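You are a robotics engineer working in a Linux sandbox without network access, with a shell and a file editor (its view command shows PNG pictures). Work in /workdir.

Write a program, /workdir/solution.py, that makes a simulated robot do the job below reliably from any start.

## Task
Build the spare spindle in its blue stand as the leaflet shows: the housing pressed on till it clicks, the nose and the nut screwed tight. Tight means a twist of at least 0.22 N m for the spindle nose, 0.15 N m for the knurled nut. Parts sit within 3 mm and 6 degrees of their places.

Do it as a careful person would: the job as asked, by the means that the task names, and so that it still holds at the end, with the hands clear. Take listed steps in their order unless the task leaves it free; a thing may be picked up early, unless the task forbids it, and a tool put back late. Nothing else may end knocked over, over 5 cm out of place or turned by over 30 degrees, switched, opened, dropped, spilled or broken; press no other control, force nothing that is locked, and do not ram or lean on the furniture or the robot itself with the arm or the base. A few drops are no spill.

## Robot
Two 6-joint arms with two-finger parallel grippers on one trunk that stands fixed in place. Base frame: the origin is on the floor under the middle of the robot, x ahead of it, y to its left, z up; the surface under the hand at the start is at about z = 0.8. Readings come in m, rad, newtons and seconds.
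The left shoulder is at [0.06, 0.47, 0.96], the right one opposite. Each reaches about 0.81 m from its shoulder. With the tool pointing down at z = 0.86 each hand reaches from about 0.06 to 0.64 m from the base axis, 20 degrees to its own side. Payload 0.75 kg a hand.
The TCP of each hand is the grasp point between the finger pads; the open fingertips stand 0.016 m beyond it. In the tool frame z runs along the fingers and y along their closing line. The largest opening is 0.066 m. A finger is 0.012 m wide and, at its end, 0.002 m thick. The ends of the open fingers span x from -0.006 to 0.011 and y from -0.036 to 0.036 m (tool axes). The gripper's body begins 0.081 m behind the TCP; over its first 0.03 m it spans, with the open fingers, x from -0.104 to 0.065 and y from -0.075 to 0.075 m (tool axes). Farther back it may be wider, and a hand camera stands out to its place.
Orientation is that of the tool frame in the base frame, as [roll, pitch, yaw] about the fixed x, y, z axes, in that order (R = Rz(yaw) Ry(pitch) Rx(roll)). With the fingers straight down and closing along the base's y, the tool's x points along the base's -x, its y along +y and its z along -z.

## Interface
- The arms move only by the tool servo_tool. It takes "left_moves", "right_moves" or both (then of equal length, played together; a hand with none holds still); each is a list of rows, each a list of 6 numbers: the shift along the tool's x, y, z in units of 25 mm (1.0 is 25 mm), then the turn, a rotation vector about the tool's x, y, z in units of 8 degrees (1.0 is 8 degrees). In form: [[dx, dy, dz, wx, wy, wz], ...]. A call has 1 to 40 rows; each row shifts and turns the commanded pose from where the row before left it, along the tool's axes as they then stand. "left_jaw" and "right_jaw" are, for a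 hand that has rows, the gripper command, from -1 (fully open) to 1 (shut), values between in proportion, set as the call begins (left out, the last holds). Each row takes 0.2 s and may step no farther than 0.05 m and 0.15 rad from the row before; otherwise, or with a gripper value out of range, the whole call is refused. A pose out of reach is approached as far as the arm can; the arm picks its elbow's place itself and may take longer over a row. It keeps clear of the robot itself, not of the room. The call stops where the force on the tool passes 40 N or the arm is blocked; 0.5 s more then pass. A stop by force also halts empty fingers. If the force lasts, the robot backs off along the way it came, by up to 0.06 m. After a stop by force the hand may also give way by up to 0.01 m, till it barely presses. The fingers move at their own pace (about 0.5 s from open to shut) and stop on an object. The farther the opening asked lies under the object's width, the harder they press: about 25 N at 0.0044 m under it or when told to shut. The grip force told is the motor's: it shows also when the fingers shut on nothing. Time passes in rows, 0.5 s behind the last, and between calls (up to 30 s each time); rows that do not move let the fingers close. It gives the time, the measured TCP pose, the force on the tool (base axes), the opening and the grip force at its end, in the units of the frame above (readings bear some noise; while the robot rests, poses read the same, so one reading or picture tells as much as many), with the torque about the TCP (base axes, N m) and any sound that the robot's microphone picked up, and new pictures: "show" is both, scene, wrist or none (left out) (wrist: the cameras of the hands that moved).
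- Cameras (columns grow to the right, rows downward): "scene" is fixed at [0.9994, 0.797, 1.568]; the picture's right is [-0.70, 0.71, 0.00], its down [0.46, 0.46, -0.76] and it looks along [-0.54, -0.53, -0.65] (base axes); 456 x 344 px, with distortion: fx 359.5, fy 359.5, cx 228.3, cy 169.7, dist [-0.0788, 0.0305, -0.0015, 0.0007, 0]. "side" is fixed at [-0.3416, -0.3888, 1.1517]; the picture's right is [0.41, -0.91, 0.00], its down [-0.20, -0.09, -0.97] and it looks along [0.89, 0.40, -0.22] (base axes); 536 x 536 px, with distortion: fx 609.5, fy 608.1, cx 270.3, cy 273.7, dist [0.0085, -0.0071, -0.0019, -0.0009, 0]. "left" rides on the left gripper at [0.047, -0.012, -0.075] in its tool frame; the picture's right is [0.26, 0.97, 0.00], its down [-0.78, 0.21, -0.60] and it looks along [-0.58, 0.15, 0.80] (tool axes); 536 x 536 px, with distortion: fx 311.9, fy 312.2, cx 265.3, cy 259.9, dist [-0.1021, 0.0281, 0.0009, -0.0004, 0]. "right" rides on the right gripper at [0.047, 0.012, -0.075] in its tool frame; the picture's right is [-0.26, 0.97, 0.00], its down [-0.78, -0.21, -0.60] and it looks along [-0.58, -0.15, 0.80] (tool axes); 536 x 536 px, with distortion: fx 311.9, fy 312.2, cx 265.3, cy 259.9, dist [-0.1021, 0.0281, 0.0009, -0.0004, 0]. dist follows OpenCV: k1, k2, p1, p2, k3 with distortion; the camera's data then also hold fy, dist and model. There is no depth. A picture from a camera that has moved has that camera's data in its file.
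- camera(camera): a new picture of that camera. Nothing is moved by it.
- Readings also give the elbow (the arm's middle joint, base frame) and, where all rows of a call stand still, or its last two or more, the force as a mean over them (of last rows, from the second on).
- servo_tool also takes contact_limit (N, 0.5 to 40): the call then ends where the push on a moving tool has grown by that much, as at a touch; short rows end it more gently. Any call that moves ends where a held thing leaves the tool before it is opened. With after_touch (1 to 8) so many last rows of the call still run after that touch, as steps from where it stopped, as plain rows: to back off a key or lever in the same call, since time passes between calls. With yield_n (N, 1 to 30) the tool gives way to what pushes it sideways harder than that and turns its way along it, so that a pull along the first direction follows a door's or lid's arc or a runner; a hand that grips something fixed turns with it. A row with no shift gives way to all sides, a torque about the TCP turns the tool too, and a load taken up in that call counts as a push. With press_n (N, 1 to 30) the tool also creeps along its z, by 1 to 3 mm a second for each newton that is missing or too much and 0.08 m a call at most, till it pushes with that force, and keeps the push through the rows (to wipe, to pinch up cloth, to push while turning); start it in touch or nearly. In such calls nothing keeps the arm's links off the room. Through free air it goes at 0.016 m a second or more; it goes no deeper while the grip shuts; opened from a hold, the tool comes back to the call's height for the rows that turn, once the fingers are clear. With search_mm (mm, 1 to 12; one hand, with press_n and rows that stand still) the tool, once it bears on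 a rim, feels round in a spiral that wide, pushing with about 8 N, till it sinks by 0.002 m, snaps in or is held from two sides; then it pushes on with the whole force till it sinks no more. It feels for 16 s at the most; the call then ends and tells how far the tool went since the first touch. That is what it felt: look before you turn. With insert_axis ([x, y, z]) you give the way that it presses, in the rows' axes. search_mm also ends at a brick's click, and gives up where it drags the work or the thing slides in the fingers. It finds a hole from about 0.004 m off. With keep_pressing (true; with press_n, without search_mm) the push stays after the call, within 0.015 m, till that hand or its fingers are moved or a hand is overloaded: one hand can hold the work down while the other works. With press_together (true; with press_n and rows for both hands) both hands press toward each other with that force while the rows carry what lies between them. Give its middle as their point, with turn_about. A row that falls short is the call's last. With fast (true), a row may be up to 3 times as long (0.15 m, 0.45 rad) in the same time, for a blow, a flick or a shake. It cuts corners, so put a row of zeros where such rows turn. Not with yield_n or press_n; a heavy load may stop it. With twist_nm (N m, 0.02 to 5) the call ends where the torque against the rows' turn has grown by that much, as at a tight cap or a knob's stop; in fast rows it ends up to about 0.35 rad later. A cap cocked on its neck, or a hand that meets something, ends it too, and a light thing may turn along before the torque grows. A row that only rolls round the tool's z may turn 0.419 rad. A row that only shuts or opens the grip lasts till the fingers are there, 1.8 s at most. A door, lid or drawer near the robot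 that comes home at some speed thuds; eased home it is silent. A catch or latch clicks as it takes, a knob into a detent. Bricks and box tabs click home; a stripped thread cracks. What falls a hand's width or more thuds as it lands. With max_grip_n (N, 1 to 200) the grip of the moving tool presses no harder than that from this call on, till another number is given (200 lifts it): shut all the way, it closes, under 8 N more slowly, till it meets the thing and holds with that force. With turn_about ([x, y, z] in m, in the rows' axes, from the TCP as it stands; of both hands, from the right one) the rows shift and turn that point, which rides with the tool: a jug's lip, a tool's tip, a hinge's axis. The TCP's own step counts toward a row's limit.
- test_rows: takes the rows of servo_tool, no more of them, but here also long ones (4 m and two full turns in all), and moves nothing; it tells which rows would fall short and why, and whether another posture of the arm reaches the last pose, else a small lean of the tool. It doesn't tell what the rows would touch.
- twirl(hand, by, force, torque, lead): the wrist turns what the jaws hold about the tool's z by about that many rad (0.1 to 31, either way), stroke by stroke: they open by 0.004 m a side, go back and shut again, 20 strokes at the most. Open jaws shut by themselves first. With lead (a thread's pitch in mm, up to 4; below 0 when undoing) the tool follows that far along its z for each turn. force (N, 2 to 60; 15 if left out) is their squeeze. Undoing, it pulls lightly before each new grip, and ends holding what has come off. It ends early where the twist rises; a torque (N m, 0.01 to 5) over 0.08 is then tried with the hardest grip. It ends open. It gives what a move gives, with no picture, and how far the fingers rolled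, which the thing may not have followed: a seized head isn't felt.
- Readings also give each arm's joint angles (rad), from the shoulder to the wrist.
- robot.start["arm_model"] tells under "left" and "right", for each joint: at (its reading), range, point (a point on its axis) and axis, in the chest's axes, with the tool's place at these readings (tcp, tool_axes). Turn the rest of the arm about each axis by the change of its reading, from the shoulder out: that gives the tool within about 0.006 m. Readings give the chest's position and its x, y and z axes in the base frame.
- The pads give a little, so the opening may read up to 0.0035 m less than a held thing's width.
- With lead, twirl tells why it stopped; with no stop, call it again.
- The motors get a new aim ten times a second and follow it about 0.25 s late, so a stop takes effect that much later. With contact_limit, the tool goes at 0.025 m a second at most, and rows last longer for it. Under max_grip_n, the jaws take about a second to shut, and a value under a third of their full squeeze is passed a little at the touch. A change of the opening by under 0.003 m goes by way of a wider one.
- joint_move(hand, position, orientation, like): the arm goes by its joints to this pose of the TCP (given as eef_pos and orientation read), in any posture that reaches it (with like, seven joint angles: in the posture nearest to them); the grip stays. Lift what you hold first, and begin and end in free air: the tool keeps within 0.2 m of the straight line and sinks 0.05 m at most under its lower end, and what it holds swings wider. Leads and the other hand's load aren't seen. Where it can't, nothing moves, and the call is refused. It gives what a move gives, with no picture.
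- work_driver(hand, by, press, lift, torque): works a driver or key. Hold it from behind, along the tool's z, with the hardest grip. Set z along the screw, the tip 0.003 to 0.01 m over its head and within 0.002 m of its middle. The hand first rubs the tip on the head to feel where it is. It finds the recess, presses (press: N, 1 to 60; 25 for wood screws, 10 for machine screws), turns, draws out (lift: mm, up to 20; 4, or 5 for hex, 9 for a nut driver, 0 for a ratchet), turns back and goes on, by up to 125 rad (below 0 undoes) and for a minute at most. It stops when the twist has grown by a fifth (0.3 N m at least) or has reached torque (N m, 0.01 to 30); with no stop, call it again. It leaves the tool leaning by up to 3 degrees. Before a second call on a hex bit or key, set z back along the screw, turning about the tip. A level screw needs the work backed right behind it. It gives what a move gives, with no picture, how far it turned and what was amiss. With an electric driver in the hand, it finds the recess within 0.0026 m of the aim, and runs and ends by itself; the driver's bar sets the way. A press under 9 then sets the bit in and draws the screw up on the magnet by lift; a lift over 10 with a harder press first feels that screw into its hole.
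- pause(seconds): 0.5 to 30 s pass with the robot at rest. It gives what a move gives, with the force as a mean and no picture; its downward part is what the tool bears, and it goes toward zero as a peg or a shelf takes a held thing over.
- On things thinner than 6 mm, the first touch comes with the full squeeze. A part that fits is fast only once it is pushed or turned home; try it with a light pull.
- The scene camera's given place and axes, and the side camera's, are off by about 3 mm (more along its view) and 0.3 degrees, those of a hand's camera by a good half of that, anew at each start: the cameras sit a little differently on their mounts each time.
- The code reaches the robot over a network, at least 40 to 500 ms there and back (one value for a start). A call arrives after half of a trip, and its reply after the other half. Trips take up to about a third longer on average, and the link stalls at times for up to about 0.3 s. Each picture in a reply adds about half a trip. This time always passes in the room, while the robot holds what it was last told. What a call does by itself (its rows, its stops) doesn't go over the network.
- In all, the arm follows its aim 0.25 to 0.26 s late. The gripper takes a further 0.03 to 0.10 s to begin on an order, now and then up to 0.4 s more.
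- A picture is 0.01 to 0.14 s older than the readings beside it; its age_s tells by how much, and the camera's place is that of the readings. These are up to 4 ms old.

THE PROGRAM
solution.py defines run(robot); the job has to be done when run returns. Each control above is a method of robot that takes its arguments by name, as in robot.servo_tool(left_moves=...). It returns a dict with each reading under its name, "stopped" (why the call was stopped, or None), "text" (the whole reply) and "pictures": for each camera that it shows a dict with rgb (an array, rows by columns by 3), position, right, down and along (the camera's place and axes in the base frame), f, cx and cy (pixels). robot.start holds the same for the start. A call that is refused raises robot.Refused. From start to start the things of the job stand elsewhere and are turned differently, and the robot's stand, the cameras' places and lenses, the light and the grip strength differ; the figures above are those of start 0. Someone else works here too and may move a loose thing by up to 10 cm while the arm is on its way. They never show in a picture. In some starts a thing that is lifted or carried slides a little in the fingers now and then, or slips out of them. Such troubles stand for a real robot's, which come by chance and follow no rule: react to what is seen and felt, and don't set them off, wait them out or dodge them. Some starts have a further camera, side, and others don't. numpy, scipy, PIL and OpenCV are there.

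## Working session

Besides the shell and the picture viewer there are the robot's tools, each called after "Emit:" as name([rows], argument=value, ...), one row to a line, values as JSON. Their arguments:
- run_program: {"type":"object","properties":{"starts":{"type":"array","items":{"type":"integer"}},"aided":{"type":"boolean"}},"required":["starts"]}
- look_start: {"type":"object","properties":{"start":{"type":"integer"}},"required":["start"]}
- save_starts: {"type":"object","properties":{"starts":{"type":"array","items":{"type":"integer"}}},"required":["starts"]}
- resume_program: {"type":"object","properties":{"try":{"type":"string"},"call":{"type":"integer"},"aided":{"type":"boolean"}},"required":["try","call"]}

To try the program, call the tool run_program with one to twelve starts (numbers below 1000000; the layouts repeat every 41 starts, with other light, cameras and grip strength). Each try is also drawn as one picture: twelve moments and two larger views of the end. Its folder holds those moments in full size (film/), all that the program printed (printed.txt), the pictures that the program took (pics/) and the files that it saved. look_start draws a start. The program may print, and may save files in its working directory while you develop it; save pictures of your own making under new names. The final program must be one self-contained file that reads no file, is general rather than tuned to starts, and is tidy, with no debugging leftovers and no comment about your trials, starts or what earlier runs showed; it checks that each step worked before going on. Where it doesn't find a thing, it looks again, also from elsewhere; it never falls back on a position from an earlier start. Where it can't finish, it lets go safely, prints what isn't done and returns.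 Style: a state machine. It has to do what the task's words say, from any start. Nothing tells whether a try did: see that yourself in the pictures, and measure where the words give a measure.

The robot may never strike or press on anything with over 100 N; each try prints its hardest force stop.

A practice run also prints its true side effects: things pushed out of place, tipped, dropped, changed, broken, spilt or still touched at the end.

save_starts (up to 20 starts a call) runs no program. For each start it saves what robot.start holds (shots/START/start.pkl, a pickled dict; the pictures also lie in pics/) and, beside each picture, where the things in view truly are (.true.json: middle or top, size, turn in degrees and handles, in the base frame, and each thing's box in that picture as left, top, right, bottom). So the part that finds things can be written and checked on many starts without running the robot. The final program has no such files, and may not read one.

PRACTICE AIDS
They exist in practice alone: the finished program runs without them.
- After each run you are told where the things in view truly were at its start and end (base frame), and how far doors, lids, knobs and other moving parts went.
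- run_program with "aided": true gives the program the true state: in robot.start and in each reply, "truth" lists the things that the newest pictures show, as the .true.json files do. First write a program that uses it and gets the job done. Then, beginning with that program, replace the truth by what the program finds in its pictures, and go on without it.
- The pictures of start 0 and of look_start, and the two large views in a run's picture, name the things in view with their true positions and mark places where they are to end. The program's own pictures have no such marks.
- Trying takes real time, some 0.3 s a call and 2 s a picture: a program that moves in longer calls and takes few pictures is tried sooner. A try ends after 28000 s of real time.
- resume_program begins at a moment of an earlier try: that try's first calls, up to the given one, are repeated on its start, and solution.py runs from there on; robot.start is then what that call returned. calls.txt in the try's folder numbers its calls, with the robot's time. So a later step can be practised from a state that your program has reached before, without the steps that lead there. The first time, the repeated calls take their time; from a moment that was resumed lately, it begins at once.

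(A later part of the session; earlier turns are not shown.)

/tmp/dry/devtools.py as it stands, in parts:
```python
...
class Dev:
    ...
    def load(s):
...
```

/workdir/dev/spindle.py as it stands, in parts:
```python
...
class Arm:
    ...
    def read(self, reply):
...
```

```bash
cd /workdir/dev; cat devtools.py logw.py; cat > t76.py <<'E'
from devtools import *
import glob,re
for d in sorted(glob.glob('/workdir/runs/0[45]*')):
    try: pr=open(d+'/printed.txt').read()
    except: continue
    m=re.findall(r'nut took a twist of ([0-9.]+)',pr)
    t=open(d+'/notes.txt').read() if os.path.exists(d+'/notes.txt') else ''
    L=load(d+'/log.pkl',False) if os.path.exists(d+'/log.pkl') else []
    g={s:[] for s in('left','right')}
    for e in L:
        x=e['r']
        for s in g:
            if 'left_grip_force' in x and 0.012<x[s+'_gripper_width']<0.015: g[s].append(x[s+'_grip_force'])
    gm={s:np.percentile([e['r'][s+'_grip_force'] for e in L if 'left_grip_force' in e['r']]+[0],99).round(1) for s in g}
    print(os.path.basename(d),m,{s:(float(round(np.median(v),1)) if v else None,len(v)) for s,v in g.items()},gm)
E
python t76.py; cat e_feel.py | head -30; cat exp_screw.py
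```

```text
import sys; sys.path.insert(0,'/workdir/dev')
import os
os.environ.setdefault('OMP_NUM_THREADS','1')
import spindle; from spindle import *
from logw import Log, load
from mont import mont
import pickle, time, copy
np.set_printoptions(precision=2,suppress=True,linewidth=170)
cv2.setNumThreads(1)
COL=[(0,0,255),(0,255,0),(255,0,255),(0,255,255),(255,255,0)]
def draw(v,things,hiders=(),scale=1,box=None,gamma=0.7,spacing=4):
    im=cv2.resize(((v.rgb[...,::-1]/255.)**gamma*255).astype(np.uint8),None,fx=scale,fy=scale,interpolation=cv2.INTER_CUBIC)
    for k,t in enumerate(things):
        P=v.outline(t,hiders,spacing)[0]
        if len(P):
            for u in (v.project(apply(t.pose,P))+0.5)*scale-0.5: cv2.circle(im,(int(u[0]*16),int(u[1]*16)),11,COL[k%5],-1,cv2.LINE_AA,4)
    if box is not None:
        x0,y0,x1,y1=[int(b*scale) for b in box]; P=400*scale; im=cv2.copyMakeBorder(im,P,P,P,P,0)[y0+P:y1+P,x0+P:x1+P]
    return im
def crop(v,things,hiders,centre,half=90,scale=3,**kw):
    u=np.clip(v.project(centre),0,535); return draw(v,things,hiders,scale,(int(u[0])-half,int(u[1])-half,int(u[0])+half,int(u[1])+half),**kw)
def truth_pose(t,part,S):
    """upright guess from a truth entry"""
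    return frame(None,np.array(t['centre'])-S-part.shape.middle)
def tilt(p): return np.degrees(angle_between(p[:3,2],UP))
class Dev:
    """logging, pictures and checkpoints for practice runs"""
    def __init__(s,robot):
        s.robot=Log(robot); s.f=open('notes.txt','w'); s.k=0; s.name=os.path.basename(os.getcwd()); s.start=int(s.name.split('start')[1].split('_')[0]); s.cell=None; s.n0=0
        spindle.note=s.note; os.makedirs('my',exist_ok=True); s.t0=time.time(); s.S=None; s.fits=open('fits.pkl','wb')
    def p(s,*a): print(f'[{s.robot.n+s.n0}]',*a,file=s.f,flush=True)
    def note(s,what,*a):
        c=s.cell
        if a and isinstance(a[0],dict):
            views,part,support=a[:3]; s.k+=1; ims=[]; things=[t for v,t in support if v is list(views.values())[0]]
            for arm,v in views.items():
                ims.append(crop(v,things[::-1],c.hiders(arm),part.middle,134,2)); 
            cv2.imwrite(f'my/{s.k:03d}_{what}.jpg',np.hstack(ims))
            pickle.dump(dict(n=s.robot.n,k=s.k,what=what,part=part.name,views={a_.side:(v.pose,np.packbits(v.mask),a_.tool,a_.opening) for a_,v in views.items()},things={t.name:t.pose for t in c.known_parts()}),s.fits); s.fits.flush()
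            s.p(f'#{s.k}',what,part.name,part.place*1e3,'tilt',(part.axis[:2]*57.3).round(1),' '.join(f'{t.name.split()[-1]}:{n}/{w:.2f}' for (v,t),(n,w) in support.items() if n and (isinstance(t,Part) or t.name=='stand')),*a[3:])
        elif a and isinstance(a[0],Arm):
            arm=a[0]; x=''
            if arm.held: G=arm.in_hand; x=f'grip pt {(apply(G,UP*arm.held.grip)-PINCH)*1e3} lean {np.degrees(np.arctan2(-G[0,2],-G[2,2])):.1f} side {np.degrees(G[1,2]):.1f}'
            s.p(what,arm.side,f'open {arm.opening*1e3:.1f}','pinch',apply(arm.tool,PINCH)*1e3,'F',arm.force,x,*[y for y in a[1:] if not isinstance(y,Thing)])
        else: s.p(what,*a)
    def save(s,label,extra=None):
        c=s.cell; r=s.robot.pause(seconds=0.5); c.take(r); c.robot=None; os.makedirs('/workdir/ckpt',exist_ok=True)
        pickle.dump((c,label,extra,s.robot.n+s.n0,s.S),open(f"/workdir/ckpt/{s.start}_{r['time_s']:.1f}.pkl",'wb')); c.robot=s.robot
        s.p('CHECKPOINT',label,'call',s.robot.n+s.n0,'time',r['time_s'],'real',round(time.time()-s.t0),'cpu',round(time.process_time()))
    def load(s):
        t=s.robot.start['time_s']
        if t<0.5: return None
        import glob
        for f in sorted(glob.glob(f'/workdir/ckpt/{s.start}_*.pkl'),key=lambda f:abs(float(f.split('_')[-1][:-4])-t))[:6]:
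            c,label,extra,s.n0,s.S=pickle.load(open(f,'rb'))
            if max(np.abs(Arm(a.side,s.robot.start).q-a.q).max() for a in c.arms)<0.012: break
        else: raise SystemExit('no checkpoint fits')
        print('resuming',f,t,label); c.robot=s.robot; s.cell=c; c.furniture=furniture(); c.fixtures=fixtures(); c.dice=np.random.default_rng(0)
        for a in c.arms:
            if not hasattr(a,'edges'): a.edges=np.array([a.sag-SLACK,a.sag+SLACK])
        for n,p in c.parts.items():
            q=Part(n); q.pose=p.pose; p.__dict__.update({k:v for k,v in q.__dict__.items() if k in('shape','grip','entry','seat','width')})
        return label,extra
    def truth(s,names,cams=('scene',)):
        T={}
        for cam in cams: T.update({t['name']:t for t in s.robot.camera(camera=cam).get('truth',[])})
        for n in names:
            if n in T: s.p('TRUTH',n,(np.array(T[n]['centre'])-s.S-s.cell.parts[n].shape.middle)*1e3,'tilt',T[n]['tilt'],'yaw',T[n]['yaw'],(np.array(T[n]['foot_top_z'])-0.81)*1e3)
        return T
def start_truth(start):
    import json,glob
    T={}
    for k in range(start%41,41,41):
        for f in glob.glob(f'/workdir/shots/{k}/pics/*.true.json'): T.update({t['name']:t for t in json.load(open(f))['things']})
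    return T
def aided_setup(d):
    robot=d.robot; c=d.cell=Cell(robot); T=start_truth(d.start); d.S=np.r_[T['spindle build stand']['centre'][:2],0.81]
    for a in c.arms: a.base=frame(None,-d.S)
    for n,p in c.parts.items():
        if n in T: p.pose=truth_pose(T[n],p,d.S)
        else: d.p('no truth for',n)
    pics=c.servo({a:[[0.]*6] for a in c.arms},show='wrist')
    for a in c.arms: a.find_mount(pics['pictures'][a.side],pics)
    c.follow({a:[a.parked] for a in c.arms})
    for a in c.arms:
        for focus,slope,dist,dh in (((0,0.06*a.sign,0),55,0.30,0),((0,0,0.02),40,0.2,0.4),((0,0.17*a.sign,0),50,0.25,-0.3)):
            f=np.array(focus); c.travel(a,vantage(c,a,f,slope*DEG,dist,heading=a.heading(f)+dh*a.sign)); v=c.views(a); sup=c.calibrate(v)
            d.note('calib',v,Thing('stand',c.fixtures[3].shape,frame()),sup,(twist_between(v[a].expected,v[a].pose)*1e3).round(1))
        c.park(a)
    return c
"""Development wrapper: logs every call and reply."""
import pickle, cv2, numpy as np, time, os
class Log:
    def __init__(s, robot, path='log.pkl'):
        s._r=robot; s.Refused=robot.Refused; s.start=robot.start; s.n=0; s._f=open(path,'wb'); s.tag=''
        s._put('start',{},robot.start,0)
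    def _put(s,name,kw,r,dt):
        q=dict(r)
        if 'pictures' in q and q['pictures']:
            q['pictures']={c:{**p,'rgb':cv2.imencode('.png',np.ascontiguousarray(p['rgb']))[1]} for c,p in q['pictures'].items()}
        pickle.dump(dict(n=s.n,name=name,kw=kw,r=q,dt=dt,tag=s.tag),s._f); s._f.flush()
    def __getattr__(s,name):
        f=getattr(s._r,name)
        def g(**kw):
            t=time.time(); s.n+=1
            try: r=f(**kw)
            except s.Refused as e:
                s._put(name,kw,{'refused':str(e)},time.time()-t); raise
            s._put(name,kw,r,time.time()-t); s.last=r; return r
        return g
def load(path,decode=True):
    out=[]
    with open(path,'rb') as f:
        while True:
            try: e=pickle.load(f)
            except EOFError: break
            if decode:
                for p in (e['r'].get('pictures') or {}).values(): p['rgb']=cv2.imdecode(p['rgb'],1)
            if out and e['name']=='camera': e['r']={**{k:x for k,x in out[-1]['r'].items() if k!='pictures'},**e['r']}
            out.append(e)
    return out
040_start82 [] {'left': (None, 0), 'right': (None, 0)} {'left': np.float64(33.3), 'right': np.float64(33.5)}
040_start85 [] {'left': (None, 0), 'right': (None, 0)} {'left': np.float64(33.6), 'right': np.float64(33.6)}
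040_start86 [] {'left': (None, 0), 'right': (None, 0)} {'left': np.float64(0.2), 'right': np.float64(33.4)}
040_start92 [] {'left': (None, 0), 'right': (0.1, 1)} {'left': np.float64(22.5), 'right': np.float64(22.6)}
041_start85 [] {'left': (None, 0), 'right': (None, 0)} {'left': np.float64(16.9), 'right': np.float64(33.6)}
042_start85 [] {'left': (0.1, 65), 'right': (33.0, 194)} {'left': np.float64(33.5), 'right': np.float64(33.6)}
043_start85 [] {'left': (None, 0), 'right': (None, 0)} {'left': np.float64(0.1), 'right': np.float64(0.1)}
044_start85 [] {'left': (None, 0), 'right': (32.9, 222)} {'left': np.float64(33.6), 'right': np.float64(33.6)}
045_start85 [] {'left': (None, 0), 'right': (20.5, 135)} {'left': np.float64(33.7), 'right': np.float64(33.4)}
046_start85 [] {'left': (None, 0), 'right': (20.5, 21)} {'left': np.float64(33.3), 'right': np.float64(33.3)}
047_start85 [] {'left': (None, 0), 'right': (20.3, 121)} {'left': np.float64(33.5), 'right': np.float64(33.2)}
048_start127 ['0.22'] {'left': (33.0, 67), 'right': (None, 0)} {'left': np.float64(33.5), 'right': np.float64(33.6)}
048_start42 ['0.20'] {'left': (None, 0), 'right': (33.0, 93)} {'left': np.float64(33.4), 'right': np.float64(33.5)}
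048_start63 ['0.24', '0.19'] {'left': (23.9, 102), 'right': (None, 0)} {'left': np.float64(24.6), 'right': np.float64(24.5)}
048_start95 [] {'left': (0.1, 45), 'right': (None, 0)} {'left': np.float64(22.6), 'right': np.float64(22.6)}
049_start106 [] {'left': (None, 0), 'right': (None, 0)} {'left': np.float64(30.5), 'right': np.float64(30.4)}
049_start133 [] {'left': (None, 0), 'right': (0.1, 247)} {'left': np.float64(30.6), 'right': np.float64(30.3)}
049_start136 ['0.15'] {'left': (31.0, 56), 'right': (None, 0)} {'left': np.float64(31.4), 'right': np.float64(31.6)}
049_start44 [] {'left': (None, 0), 'right': (0.1, 6)} {'left': np.float64(33.5), 'right': np.float64(33.7)}
050_start106 [] {'left': (None, 0), 'right': (None, 0)} {'left': np.float64(0.2), 'right': np.float64(30.5)}
051_start126 ['0.19'] {'left': (None, 0), 'right': (32.9, 157)} {'left': np.float64(33.5), 'right': np.float64(33.6)}
051_start144 ['0.17'] {'left': (25.0, 62), 'right': (None, 0)} {'left': np.float64(25.4), 'right': np.float64(25.6)}
051_start147 ['0.19'] {'left': (None, 0), 'right': (31.0, 128)} {'left': np.float64(31.6), 'right': np.float64(31.5)}
051_start174 ['0.19'] {'left': (23.0, 68), 'right': (None, 0)} {'left': np.float64(23.5), 'right': np.float64(23.5)}
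052_start124 ['0.20'] {'left': (33.0, 59), 'right': (None, 0)} {'left': np.float64(33.5), 'right': np.float64(33.6)}
052_start143 ['0.17'] {'left': (None, 0), 'right': (20.0, 68)} {'left': np.float64(20.7), 'right': np.float64(20.5)}
052_start157 ['0.15'] {'left': (21.0, 68), 'right': (None, 0)} {'left': np.float64(21.6), 'right': np.float64(21.6)}
052_start177 ['0.17'] {'left': (25.0, 53), 'right': (None, 0)} {'left': np.float64(25.4), 'right': np.float64(25.5)}
arm=job.arm
def show(t): d.p(t,arm.q.round(3),'lag',(arm.lag()*1e3).round(),'band',*(arm.band(arm.q)*1e3).round(),(arm.held.place*1e3).round(1),arm.force,cell.latched)
show('start')
lower(cell,arm,True); show('lowered')
reply = cell.servo({arm: [[0.0] * 6] * 3}, press_n=6, search_mm=3, insert_axis=[float(v) for v in -arm.tool[2, :3]])
d.p(reply['stopped'],reply['text'][-300:]); arm.reset_aim(); show('felt')
cell.servo({arm: [[0.0] * 6] * 3}); show('still')
cell.relax(arm); show('relaxed')
for k in range(6):
    cell.nudge(arm,arm.in_hand[:3,3],centre_line(cell,arm.held,arm.held.place[2]+4*MM)); show('up')
import sys; sys.path.insert(0,'/workdir/dev')
from exp_all import *
def yaws(d,names,cam):
    T={t['name']:t for t in d.robot.camera(camera=cam).get('truth',[])}
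    d.p('TRUTH',' | '.join(f"{n.split()[-1]} {(np.array(T[n]['centre'])-d.S-d.cell.parts[n].shape.middle)*1e3} t{T[n]['tilt']} y{T[n]['yaw']}" for n in names if n in T))
def arc(arm,part,lean,h0,h1,z0,z1,centre):
    n=1+int(abs(h1-h0)/(10*DEG)); path=[arm.q]
    for s in np.arange(1,n+1)/n:
        path.append(arm.joints_for(leaning(np.r_[centre[:2],z0+(z1-z0)*s+part.grip],h0+(h1-h0)*s,lean),path[-1]))
    return path[1:]
def heading_of(tool): return np.arctan2(-tool[0,1],tool[1,1])
def test(robot):
    d=Dev(robot); st=d.load(); c=d.cell; arm=[a for a in c.arms if a.held][0]; part=arm.held; o=c.other(arm)
    names=['spindle nose','motor housing','rear cover','rotor']
    c.ease(arm,UP*5*MM); h=heading_of(arm.tool); mid=arm.heading(UP*0); lean=25*DEG; d.p('heading',h/DEG,mid/DEG); z=0.114
    def rep(w): d.p(w,round(heading_of(arm.tool)/DEG,1),'pinch',apply(arm.tool,PINCH)*1e3,'F',arm.force,'T',arm.torque,'lag',(arm.lag()*1e3).round(0),round(arm.opening*1e3,1),*snd(d.robot.last))
    yaws(d,names,o.side); rep('start'); held=part; arm.held=None
    for k in range(4):
        for h1 in np.arange(h-25*DEG,mid-55*DEG,-25*DEG):
            c.follow({arm:arc(arm,part,lean,h,h1,z,z,np.zeros(3))},pace=0.4,push=(0,0,-3,0,0,0),free=False); h=h1; rep('turn')
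        yaws(d,names,o.side)
        z=apply(arm.tool,PINCH)[2]-part.grip
        c.follow({arm:[arm.q]},free=False); c.set_jaw(arm,0.066); rep('open')
        h1=mid+50*DEG; c.follow({arm:arc(arm,part,lean,h,h1,z,z,np.zeros(3))},pace=0.6); h=h1; rep('back')
        c.nudge(arm,PINCH,UP*(z+part.grip)); c.set_jaw(arm,0); rep('shut')
        yaws(d,names,o.side)
def test2(robot):
    d=Dev(robot); st=d.load(); c=d.cell; arm=[a for a in c.arms if a.held][0]; part=arm.held; o=c.other(arm)
    names=['spindle nose','motor housing','rear cover','rotor']
    c.ease(arm,UP*5*MM); h=heading_of(arm.tool); mid=arm.heading(UP*0); lean=25*DEG; z=0.114
    c.park(o)
    def rep(w): d.p(w,round(heading_of(arm.tool)/DEG,1),'pinch',apply(arm.tool,PINCH)*1e3,'F',arm.force,'T',arm.torque,'lag',(arm.lag()*1e3).round(0),round(arm.opening*1e3,1),*snd(d.robot.last))
    rep('start'); arm.held=None
    for k in range(9):
        h1=mid-55*DEG
        c.follow({arm:arc(arm,part,lean,h,h1,z,z,np.zeros(3))},pace=0.5,push=(0,0,-6,0,0,0),free=False); h=h1; rep('turn')
        c.follow({arm:[arm.q]},free=False); c.set_jaw(arm,0.066)
        yaws(d,names,'scene')
        h1=mid+55*DEG; c.follow({arm:arc(arm,part,lean,h,h1,z,z,np.zeros(3))},pace=0.8); h=h1
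        c.nudge(arm,PINCH,UP*(z+part.grip)); c.set_jaw(arm,0); rep('shut'); z=apply(arm.tool,PINCH)[2]-part.grip
        z=min(z,0.114)
        if k in (3,6): d.save('screwing')
def test3(robot):
    d=Dev(robot); st=d.load(); c=d.cell; arm=c.arms[1]; part=c.parts['spindle nose']; o=c.other(arm)
    names=['spindle nose','motor housing','rear cover','rotor']
    h=heading_of(arm.tool); mid=arm.heading(UP*0); lean=25*DEG; z=0.112
    def rep(w): d.p(w,round(heading_of(arm.tool)/DEG,1),'pinch',apply(arm.tool,PINCH)*1e3,'F',arm.force,'T',arm.torque,'lag',(arm.lag()*1e3).round(0),round(arm.opening*1e3,1),*snd(d.robot.last),d.robot.last['time_s'])
    for k in range(7):
        for h1 in (mid,mid-65*DEG):
            c.follow({arm:arc(arm,part,lean,h,h1,z,z,np.zeros(3))},pace=1.5,push=(0,0,-2,0,0,0),free=False); h=h1; rep('turn')
        c.follow({arm:[arm.q]},free=False); c.set_jaw(arm,0.066,1)
        yaws(d,names,'scene'); z=max(z-0.0007,0.108)
        h1=mid+65*DEG; c.follow({arm:arc(arm,part,lean,h,h1,z,z,np.zeros(3))},pace=2); h=h1; rep('back')
        c.set_jaw(arm,0,1); rep('shut')
        if k in (2,3,4,): d.save('screwing')
def wiggle(c,arm,r):
    centre=arm.aim; rows=[]
    for p in list(circle(8)*r)+[np.array([r,0,0]),np.zeros(3)]: rows+=arm.rows_to(shifted(centre,p))
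    return c.servo({arm:rows})
def test4(robot):
    d=Dev(robot); st=d.load(); c=d.cell; arm=c.arms[1]; part=arm.held; o=c.other(arm)
    def rep(w): d.p(w,part.place*1e3,part.axis[:2]*57.3,'F',arm.force,'T',arm.torque,*snd(d.robot.last))
    c.ease(arm,UP*7*MM); rep('eased'); part.entry=0.207
    for k in range(3):
        z=part.place[2]
        for r in (1.5,3,4.5):
            wiggle(c,arm,r*MM); rep(f'wiggle {r}')
            if part.place[2]<z-1.2*MM: break
        else: break
        owed=sink(d,arm,part); look(d,[arm,o],[part],'on'); d.truth([part.name,'long trimming burr'],[arm.side])
        c.ease(arm,UP*(owed-4*MM)); rep('eased')
        if part.place[2]<0.185: break
    d.save('nut on thread')
def extra(r): return [l for l in r['text'].split('\n') if ':' not in l or not any(w in l for w in('left_','right_','chest','time_s','allow'))]
def test5(robot):
    d=Dev(robot); st=d.load(); c=d.cell; arm=c.arms[1]; part=arm.held; o=c.other(arm)
    def rep(w): d.p(w,part.place*1e3,part.axis[:2]*57.3,'F',arm.force,'T',arm.torque,'lag',twist_between(arm.forward(arm.q),arm.aim)*1e3,extra(d.robot.last),d.robot.last['time_s'])
    c.ease(arm,UP*7*MM); rep('eased'); part.entry=0.207
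    for k in range(2):
        down=[float(x) for x in -arm.tool[2,:3]]
        c.servo({arm:[[0.]*6]*3},press_n=6,search_mm=3,insert_axis=down); rep('search')
        c.servo({arm:[[0.]*6]*3}); rep('rest')
        look(d,[arm,o],[part],'on'); d.truth([part.name,'long trimming burr'],[arm.side])
        if part.place[2]<0.185: break
    d.save('nut on thread')
def spin_truth(d,names,cam):
    T={t['name']:t for t in d.robot.camera(camera=cam).get('truth',[])}
    return ' | '.join(f"{n.split()[-1]} {(np.array(T[n]['centre'])-d.S-d.cell.parts[n].shape.middle)*1e3} t{T[n]['tilt']} y{T[n]['yaw']}" for n in names if n in T)
def test6(robot):
    d=Dev(robot); st=d.load(); c=d.cell; arm=c.arms[1]; part=arm.held; o=c.other(arm)
    names=['knurled nut','rotor','long trimming burr','motor housing']
    def rep(w,a=arm): d.p(w,round(heading_of(a.tool)/DEG,1),'pinch',apply(a.tool,PINCH)*1e3,'F',a.force,'T',a.torque,'open',round(a.opening*1e3,1),'grip',d.robot.last[a.side+'_grip_force'],extra(d.robot.last),d.robot.last['time_s'])
    d.p('lag',arm.lag()*1e3,arm.band(arm.q)*1e3)
    arm.held=None; c.set_jaw(arm,wide_opening(part)); rep('open')
    t=arm.tool; back=-unit(t[:3,2]*(1,1,0)); c.slide(arm,shifted(t,back*50*MM+UP*45*MM),pace=0.4); d.p('lag',arm.lag()*1e3,arm.band(arm.q)*1e3)
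    part.pose=frame(None,UP*part.seat)
    holder,turner,tool,lean,first,last=plan_screwing(c,part,c.parts['rotor'],0.163); d.p(holder.side,lean/DEG,first/DEG,last/DEG)
    c.park(turner)
    spindle=[c.parts[n] for n in ('motor housing','spindle nose','dust ring','knurled nut')]
    steady(c,holder,tool,spindle); rep('held',holder); d.p(spin_truth(d,names,holder.side))
    point=UP*(part.seat+part.grip); turner.jaw=part.width+12*MM
    mid=(first+last)/2
    c.travel(turner,turner.joints_for(shifted(backed_off(leaning(point,mid,lean),30*MM),UP*0.01)))
    v=c.views(turner); d.note('turner',v,part,c.calibrate(v,spindle))
    c.slide(turner,leaning(point,mid,lean),pace=0.3); rep('there')
    v=c.views(turner); d.note('turner',v,part,c.measure(v,spindle))
    d.save('ready',(tool,lean,first,last))
    stroke(c,turner,point,lean,mid,first,0); rep('back')
    for k in range(12):
        turner.jaw=0; stroke(c,turner,point,lean,first,last,6,free=False,max_grip_n=8); rep('turn'); rep('   holder',holder)
        d.p(spin_truth(d,names,turner.side))
        turner.jaw=part.width+12*MM; stroke(c,turner,point,lean,last,first,2); rep('back')
        if k in(5,8,11): d.save('ready',(tool,lean,first,last))
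def test7(robot):
    d=Dev(robot); st=d.load(); c=d.cell; arm=turner=c.arms[1]; part=c.parts['knurled nut']; holder=c.other(arm)
    names=['knurled nut','rotor','motor housing']
    def rep(w,a=arm): d.p(w,round(heading_of(a.tool)/DEG,1),'pinch',apply(a.tool,PINCH)*1e3,'F',a.force,'T',a.torque,'roll',round(a.torque@a.forward(a.q)[:3,2],3),'lag5',round(a.lag()[5]*10.4,3),'open',round(a.opening*1e3,1),'grip',d.robot.last[a.side+'_grip_force'],'hT',holder.torque[2],extra(d.robot.last),d.robot.last['time_s'])
    c.set_jaw(holder,0.03,1); rep('holder',holder); c.nudge(holder,PINCH,np.array([0,-0.003,0.161])); c.relax(holder); rep('holder',holder)
    point=UP*0.1875; lean=25*DEG; mid=arm.heading(UP); first=mid+55*DEG; last=mid-18*DEG
    c.slide(arm,leaning(point,first,lean),pace=0.6); rep('there')
    c.set_jaw(holder,0,1); rep('holder',holder); d.p(spin_truth(d,names,holder.side))
    for k,g in enumerate((16,16,16,16,24,200)):
        turner.jaw=0; m=(first+last)/2
        stroke(c,turner,point,lean,first,m,4,free=False,max_grip_n=g); rep('turn')
        stroke(c,turner,point,lean,m,last,0,free=False); rep('turn')
        d.p(spin_truth(d,names,turner.side))
        turner.jaw=part.width+12*MM; stroke(c,turner,point,lean,last,first,2); rep('back')
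    d.save('ready')
    turner.jaw=part.width+12*MM; stroke(c,turner,point,lean,first,last,0); rep('dry'); c.set_jaw(turner,0,1); h=last
    for k in range(7):
        stroke(c,turner,point,lean,h,h+3*DEG,0,free=False); h+=3*DEG; rep('undo')
        if k%3==0: d.p(spin_truth(d,names,turner.side))
def test8(robot):
    d=Dev(robot); st=d.load(); c=d.cell; arm=turner=c.arms[1]; part=c.parts['knurled nut']; holder=c.other(arm)
    names=['knurled nut','rotor']
    def rep(w,a=arm): d.p(w,round(heading_of(a.tool)/DEG,1),'pinch',apply(a.tool,PINCH)*1e3,'F',a.force,'T',a.torque,'roll',round(a.torque@a.forward(a.q)[:3,2],3),'lag5',round(a.lag()[5]*10.4,3),'open',round(a.opening*1e3,1),'hT',holder.torque,round(apply(holder.tool,PINCH)[2]*1e3,1),extra(d.robot.last),d.robot.last['time_s'])
    c.set_jaw(holder,0.03,1); c.nudge(holder,PINCH,np.array([0,-0.003,0.1605])); holder.jaw=0; c.relax(holder); rep('holder',holder)
    point=UP*0.187; lean=25*DEG; mid=arm.heading(UP); first=mid+60*DEG; last=mid-22*DEG
    c.slide(arm,leaning(point,first,lean),pace=0.6); rep('there')
    for k in range(12):
        turner.jaw=0
        stroke(c,turner,point,lean,first,last,2,pace=1 if k%2 else 2,free=False,max_grip_n=200); rep('turn')
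        d.p(spin_truth(d,names,turner.side))
        turner.jaw=part.width+16*MM; stroke(c,turner,point,lean,last,first,1,pace=2.5); rep('back')
    turner.jaw=part.width+12*MM; stroke(c,turner,point,lean,first,last,0); rep('dry'); c.set_jaw(turner,0,1); h=last
    for k in range(6):
        stroke(c,turner,point,lean,h,h+3*DEG,0,free=False); h+=3*DEG; rep('undo')
        if k%2: d.p(spin_truth(d,names,turner.side))
```

```bash
cd /workdir; for r in 042_start85 044_start85 045_start85 046_start85 047_start85; do echo "--- $r"; wc -l runs/$r/notes.txt; done; ls dev/*.py | tr '\n' ' ' | sed 's#dev/##g'; cat dev/e3.py dev/e4.py; cat runs/047_start85/notes.txt | tr -s ' ' | grep -v "^\S* #" | cut -c1-170 | grep -v regrip | tail -70
```

```text
--- 042_start85
421 runs/042_start85/notes.txt
--- 044_start85
173 runs/044_start85/notes.txt
--- 045_start85
90 runs/045_start85/notes.txt
--- 046_start85
33 runs/046_start85/notes.txt
--- 047_start85
73 runs/047_start85/notes.txt
ba.py ba2.py calls.py clean.py devtools.py dry.py e1.py e2.py e3.py e4.py e_feel.py ed.py exp_all.py exp_cover.py exp_screw.py exp_survey.py finger.py full.py kin.py logw.py mock.py mont.py plot.py rect.py replay.py show.py spindle.py stops.py t1.py t10.py t11.py t12.py t13.py t14.py t15.py t16.py t17.py t18.py t19.py t2.py t20.py t21.py t22.py t23.py t24.py t25.py t26.py t27.py t28.py t29.py t3.py t30.py t31.py t32.py t33.py t34.py t35.py t36.py t37.py t37b.py t38.py t39.py t4.py t40.py t41.py t42.py t43.py t44.py t45.py t46.py t47.py t48.py t49.py t5.py t50.py t51.py t52.py t53.py t54.py t55.py t56.py t57.py t58.py t59.py t6.py t60.py t61.py t62.py t63.py t64.py t65.py t66.py t67.py t68.py t69.py t7.py t70.py t71.py t72.py t73.py t74.py t75.py t76.py t8.py t9.py vis.py zoom.py S=Screwing(cell,job.part);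 S.hold.take(); S.reach(); cell.robot.camera(camera='scene'); job.S=S
cell.set_jaw(S.hold.arm,0,1,max_grip_n=21)
def probe(nm,pace=1):
    S.regrip(); arm=S.arm; path=[arm.q]
    for h in np.linspace(S.heading,S.last,14)[1:]: path.append(arm.joints_for(leaning(S.point,h,S.lean),path[-1]))
    r=cell.follow({arm:path[1:]},pace=pace,free=False,push=(0,0,-2,0,0,0),twist_nm=nm)
    z=arm.tool[:3,2]; S.heading=np.arctan2(z[1],z[0]); d.p('PROBE',nm,r['stopped'],round(S.heading/DEG),r['right_grip_force']); S.twist()
turned=0; k=0
while turned<1500*DEG:
    k+=1
    if k in(2,3,4): probe([0.06,0.1,0.14][k-2]); turned+=S.first-S.heading; continue
    S.regrip(); S.swing(S.last,1,free=False,push=(0,0,-2,0,0,0)); turned+=S.first-S.last; S.twist()
    if k==13: d.note('state','SCREW')
d.note('state','SCREW')
for g in (21,200):
    cell.set_jaw(S.hold.arm,0,1,max_grip_n=g)
    for nm in (0.1,0.14,0.18,0.22,0.26,0.3,0.36): probe(nm)
S.leave(); S.hold.leave()
S=Screwing(cell,job.part); S.hold.take(); S.reach(); cell.robot.camera(camera='scene'); job.S=S
cell.set_jaw(S.hold.arm,0,1,max_grip_n=21)
d.p('turn',S.turn()); d.note('state','SCREW')
for push in (5,9):
    for nm in (0.19,0.17,0.15,0.135,0.12):
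        if S.stroke(13,nm,push): break
    d.p('RESULT push',push,'holds',nm)
for nm in (0.2,0.17,0.15,0.135):
    S.regrip(); b=S.swing(S.last,5,pace=2.8,free=False,twist_nm=nm); d.p('fast',nm,b); d.note('turn',S.arm)
    if b: break
S.leave(); S.hold.leave()
[586] screwing left 46.0 10.090199464086291 -87.4098005359137 [-0.02 0.98 0.17]
[593] hold right open 47.9 pinch [ 1. -2.4 165.8] F [-7.4 -5.5 0.9]
[594] hold right open 47.9 pinch [ 0.6 1.6 165.3] F [-7.4 -6. 1.6]
[596] hold right open 18.9 pinch [ 0.8 1.7 163.7] F [-4.4 -2.1 2.3]
[597] hold right open 18.9 pinch [ 0.7 1.4 163.7] F [-4.5 -1.6 4.9]
[599] hold right open 14.0 pinch [ 0.4 1.6 164.4] F [-1.7 -2.6 -0.1]
[604] there left open 41.7 pinch [ 0.8 -0.2 187.5] F [-4. 4.2 -0.7]
[610] turn left open 23.1 pinch [ 1.9 2.1 182.1] F [-6.6 1.3 0.5] -87 0.195 False 0.0144 [ 1.5 0.9 164.2] True rotor y-153 z29 ring y45 z145 d nut y90 z178
[614] turn left open 22.9 pinch [ 1.3 0.6 187.5] F [-5.8 1.3 2.9] -87 0.195 False 0.0144 [ 1.2 1.3 164.2] True rotor y-153 z29 ring y45 z145 d nut y-10 z178
[618] turn left open 24.0 pinch [ 1. 0.4 188.1] F [-5.1 1.2 2.9] -87 0.195 False 0.0144 [ 0.7 1.7 164.2] True rotor y-153 z29 ring y44 z145 d nut y-109 z178
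[622] turn left open 23.9 pinch [ 1.6 0.7 187. ] F [-6.3 1.6 1.9] -87 0.195 False 0.0144 [ 1.3 1.2 164.2] True rotor y-153 z29 ring y44 z145 d nut y153 z177
[626] turn left open 22.9 pinch [ 1.1 0.6 187.5] F [-6. 0.9 2.1] -87 0.195 False 0.0144 [ 1. 1.5 164.2] True rotor y-153 z29 ring y44 z145 d nut y56 z177
[630] turn left open 23.5 pinch [ 1.1 0.8 187.1] F [-7. 1.9 2.3] -87 0.195 False 0.0144 [ 1. 1.5 164.2] True rotor y-153 z29 ring y44 z145 d nut y-43 z177
[634] turn left open 24.1 pinch [ 1.6 1.3 187.6] F [-5.9 1.5 3.2] -87 0.195 False 0.0144 [ 1.2 1.2 164.4] True rotor y-153 z29 ring y44 z145 d nut y-141 z176
[638] turn left open 23.1 pinch [ 1.6 1.6 187.2] F [-6.7 2.5 4.1] -87 0.195 False 0.0144 [ 1.1 1.3 164.4] True rotor y-153 z29 ring y44 z145 d nut y126 z176
[642] turn left open 23.2 pinch [ 1.1 1. 187.5] F [-6.7 1.1 2.7] -87 0.195 False 0.0144 [ 0.7 1.7 164.4] True rotor y-153 z29 ring y44 z145 d nut y24 z176
[646] turn left open 23.9 pinch [ 1.7 0.7 187.5] F [-6.5 2.7 2.3] -87 0.195 False 0.0144 [ 1.5 1.3 164.3] True rotor y-153 z29 ring y44 z145 d nut y-75 z176
[650] turn left open 23.8 pinch [ 1.4 1.1 187.1] F [-5.9 1.5 1.8] -86 0.195 False 0.0144 [ 1.1 1.6 164.4] True rotor y-153 z29 ring y44 z145 d nut y-172 z175
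[654] turn left open 23.4 pinch [ 1.8 0.7 188.1] F [-7. 2.4 2.1] -87 0.195 False 0.0144 [ 1.5 1.3 164.4] True rotor y-153 z29 ring y44 z145 d nut y91 z175
[658] turn left open 23.4 pinch [ 1.6 1.4 188.1] F [-7. 2.3 2.3] -87 0.195 False 0.0144 [ 1.6 1.2 164.4] True rotor y-154 z29 ring y44 z145 d nut y-11 z175
[662] turn left open 24.2 pinch [ 1.8 1.5 187.2] F [-6.4 1.6 1.8] -87 0.195 False 0.0144 [ 1.5 1.4 164.4] True rotor y-154 z29 ring y44 z145 d nut y-110 z175
[666] turn left open 23.4 pinch [ 2.4 1. 188.2] F [-7. 2.6 3. ] -87 0.195 False 0.0144 [ 2. 1. 164.4] True rotor y-154 z29 ring y44 z145 d nut y160 z174
[670] turn left open 23.4 pinch [ 1.3 1.1 188.5] F [-7.1 2. 2.6] -87 0.195 False 0.0145 [ 1.2 1.8 164.6] True rotor y117 z29 ring y43 z145 d nut y61 z174
[674] turn left open 24.3 pinch [ 0.8 1.7 188.9] F [-7. 1.7 3.6] -86 0.195 False 0.0144 [ 0.6 2.2 164.8] True rotor y25 z29 ring y41 z145 d nut y-34 z174
[678] turn left open 22.9 pinch [ 1.5 2.4 186.2] F [-9. 3. 2.3] -87 0.18 False 0.0144 [ 1.4 1.7 165. ] True rotor y-61 z29 ring y39 z145 d nut y-122 z174
[682] turn left open 23.7 pinch [ 1.1 1.4 187.8] F [-7.4 2.5 2.1] -87 0.165 False 0.0145 [ 1. 1.9 165.2] True rotor y-156 z29 ring y38 z145 d nut y140 z174
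[686] turn left open 23.2 pinch [ 0. 1.3 186.9] F [ 0.2 0.9 -4.5] -8 0.15 True 0.0143 [ 0.9 2. 165.4] True rotor y-161 z29 ring y39 z145 d nut y136 z174
[686] turn 0.15
[686] == SCREW knurled nut t=1497 real=775 cpu=14
[690] turn left open 22.9 pinch [ 1.4 4.5 182. ] F [-7.7 2.1 4.4] -87 0.19 False 0.0145 [ 1.5 1.5 164.9] True rotor y121 z29 ring y38 z145 d nut y57 z174
[694] turn left open 23.8 pinch [ -2.5 4.1 187.1] F [-2.8 4.1 -3.5] -18 0.17 True 0.0145 [ -2.2 4.7 165.4] False rotor y95 z29 ring y37 z146 d nut y31 z174
[694] RESULT push 5 holds 0.17
[698] turn left open 22.9 pinch [ -3.6 4.4 181.9] F [-2. 5.1 -4.6] -5 0.19 True 0.0142 [ -3.4 5.9 165.4] False rotor y98 z29 ring y37 z145 d nut y34 z174
[698] RESULT push 9 holds 0.19
[702] fast 0.2 False
[702] turn left open 23.1 pinch [ 0.3 -1. 184.2] F [-7.5 2.4 -1.2] rotor y14 z29 ring y37 z146 d nut y-51 z174
[706] fast 0.17 False
[706] turn left open 23.7 pinch [ 1.3 -0.4 187.6] F [-6. 3.7 -0.1] rotor y-85 z29 ring y36 z146 d nut y-150 z174
[710] fast 0.15 False
[710] turn left open 23.1 pinch [ 0.8 0.7 188.4] F [-7.3 3.6 -1.3] rotor y-165 z29 ring y36 z146 d nut y130 z174
[714] fast 0.135 False
[714] turn left open 23.7 pinch [ 1.8 -0.7 188.1] F [-6.7 1.7 0.5] rotor y96 z29 ring y35 z146 d nut y31 z174
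```

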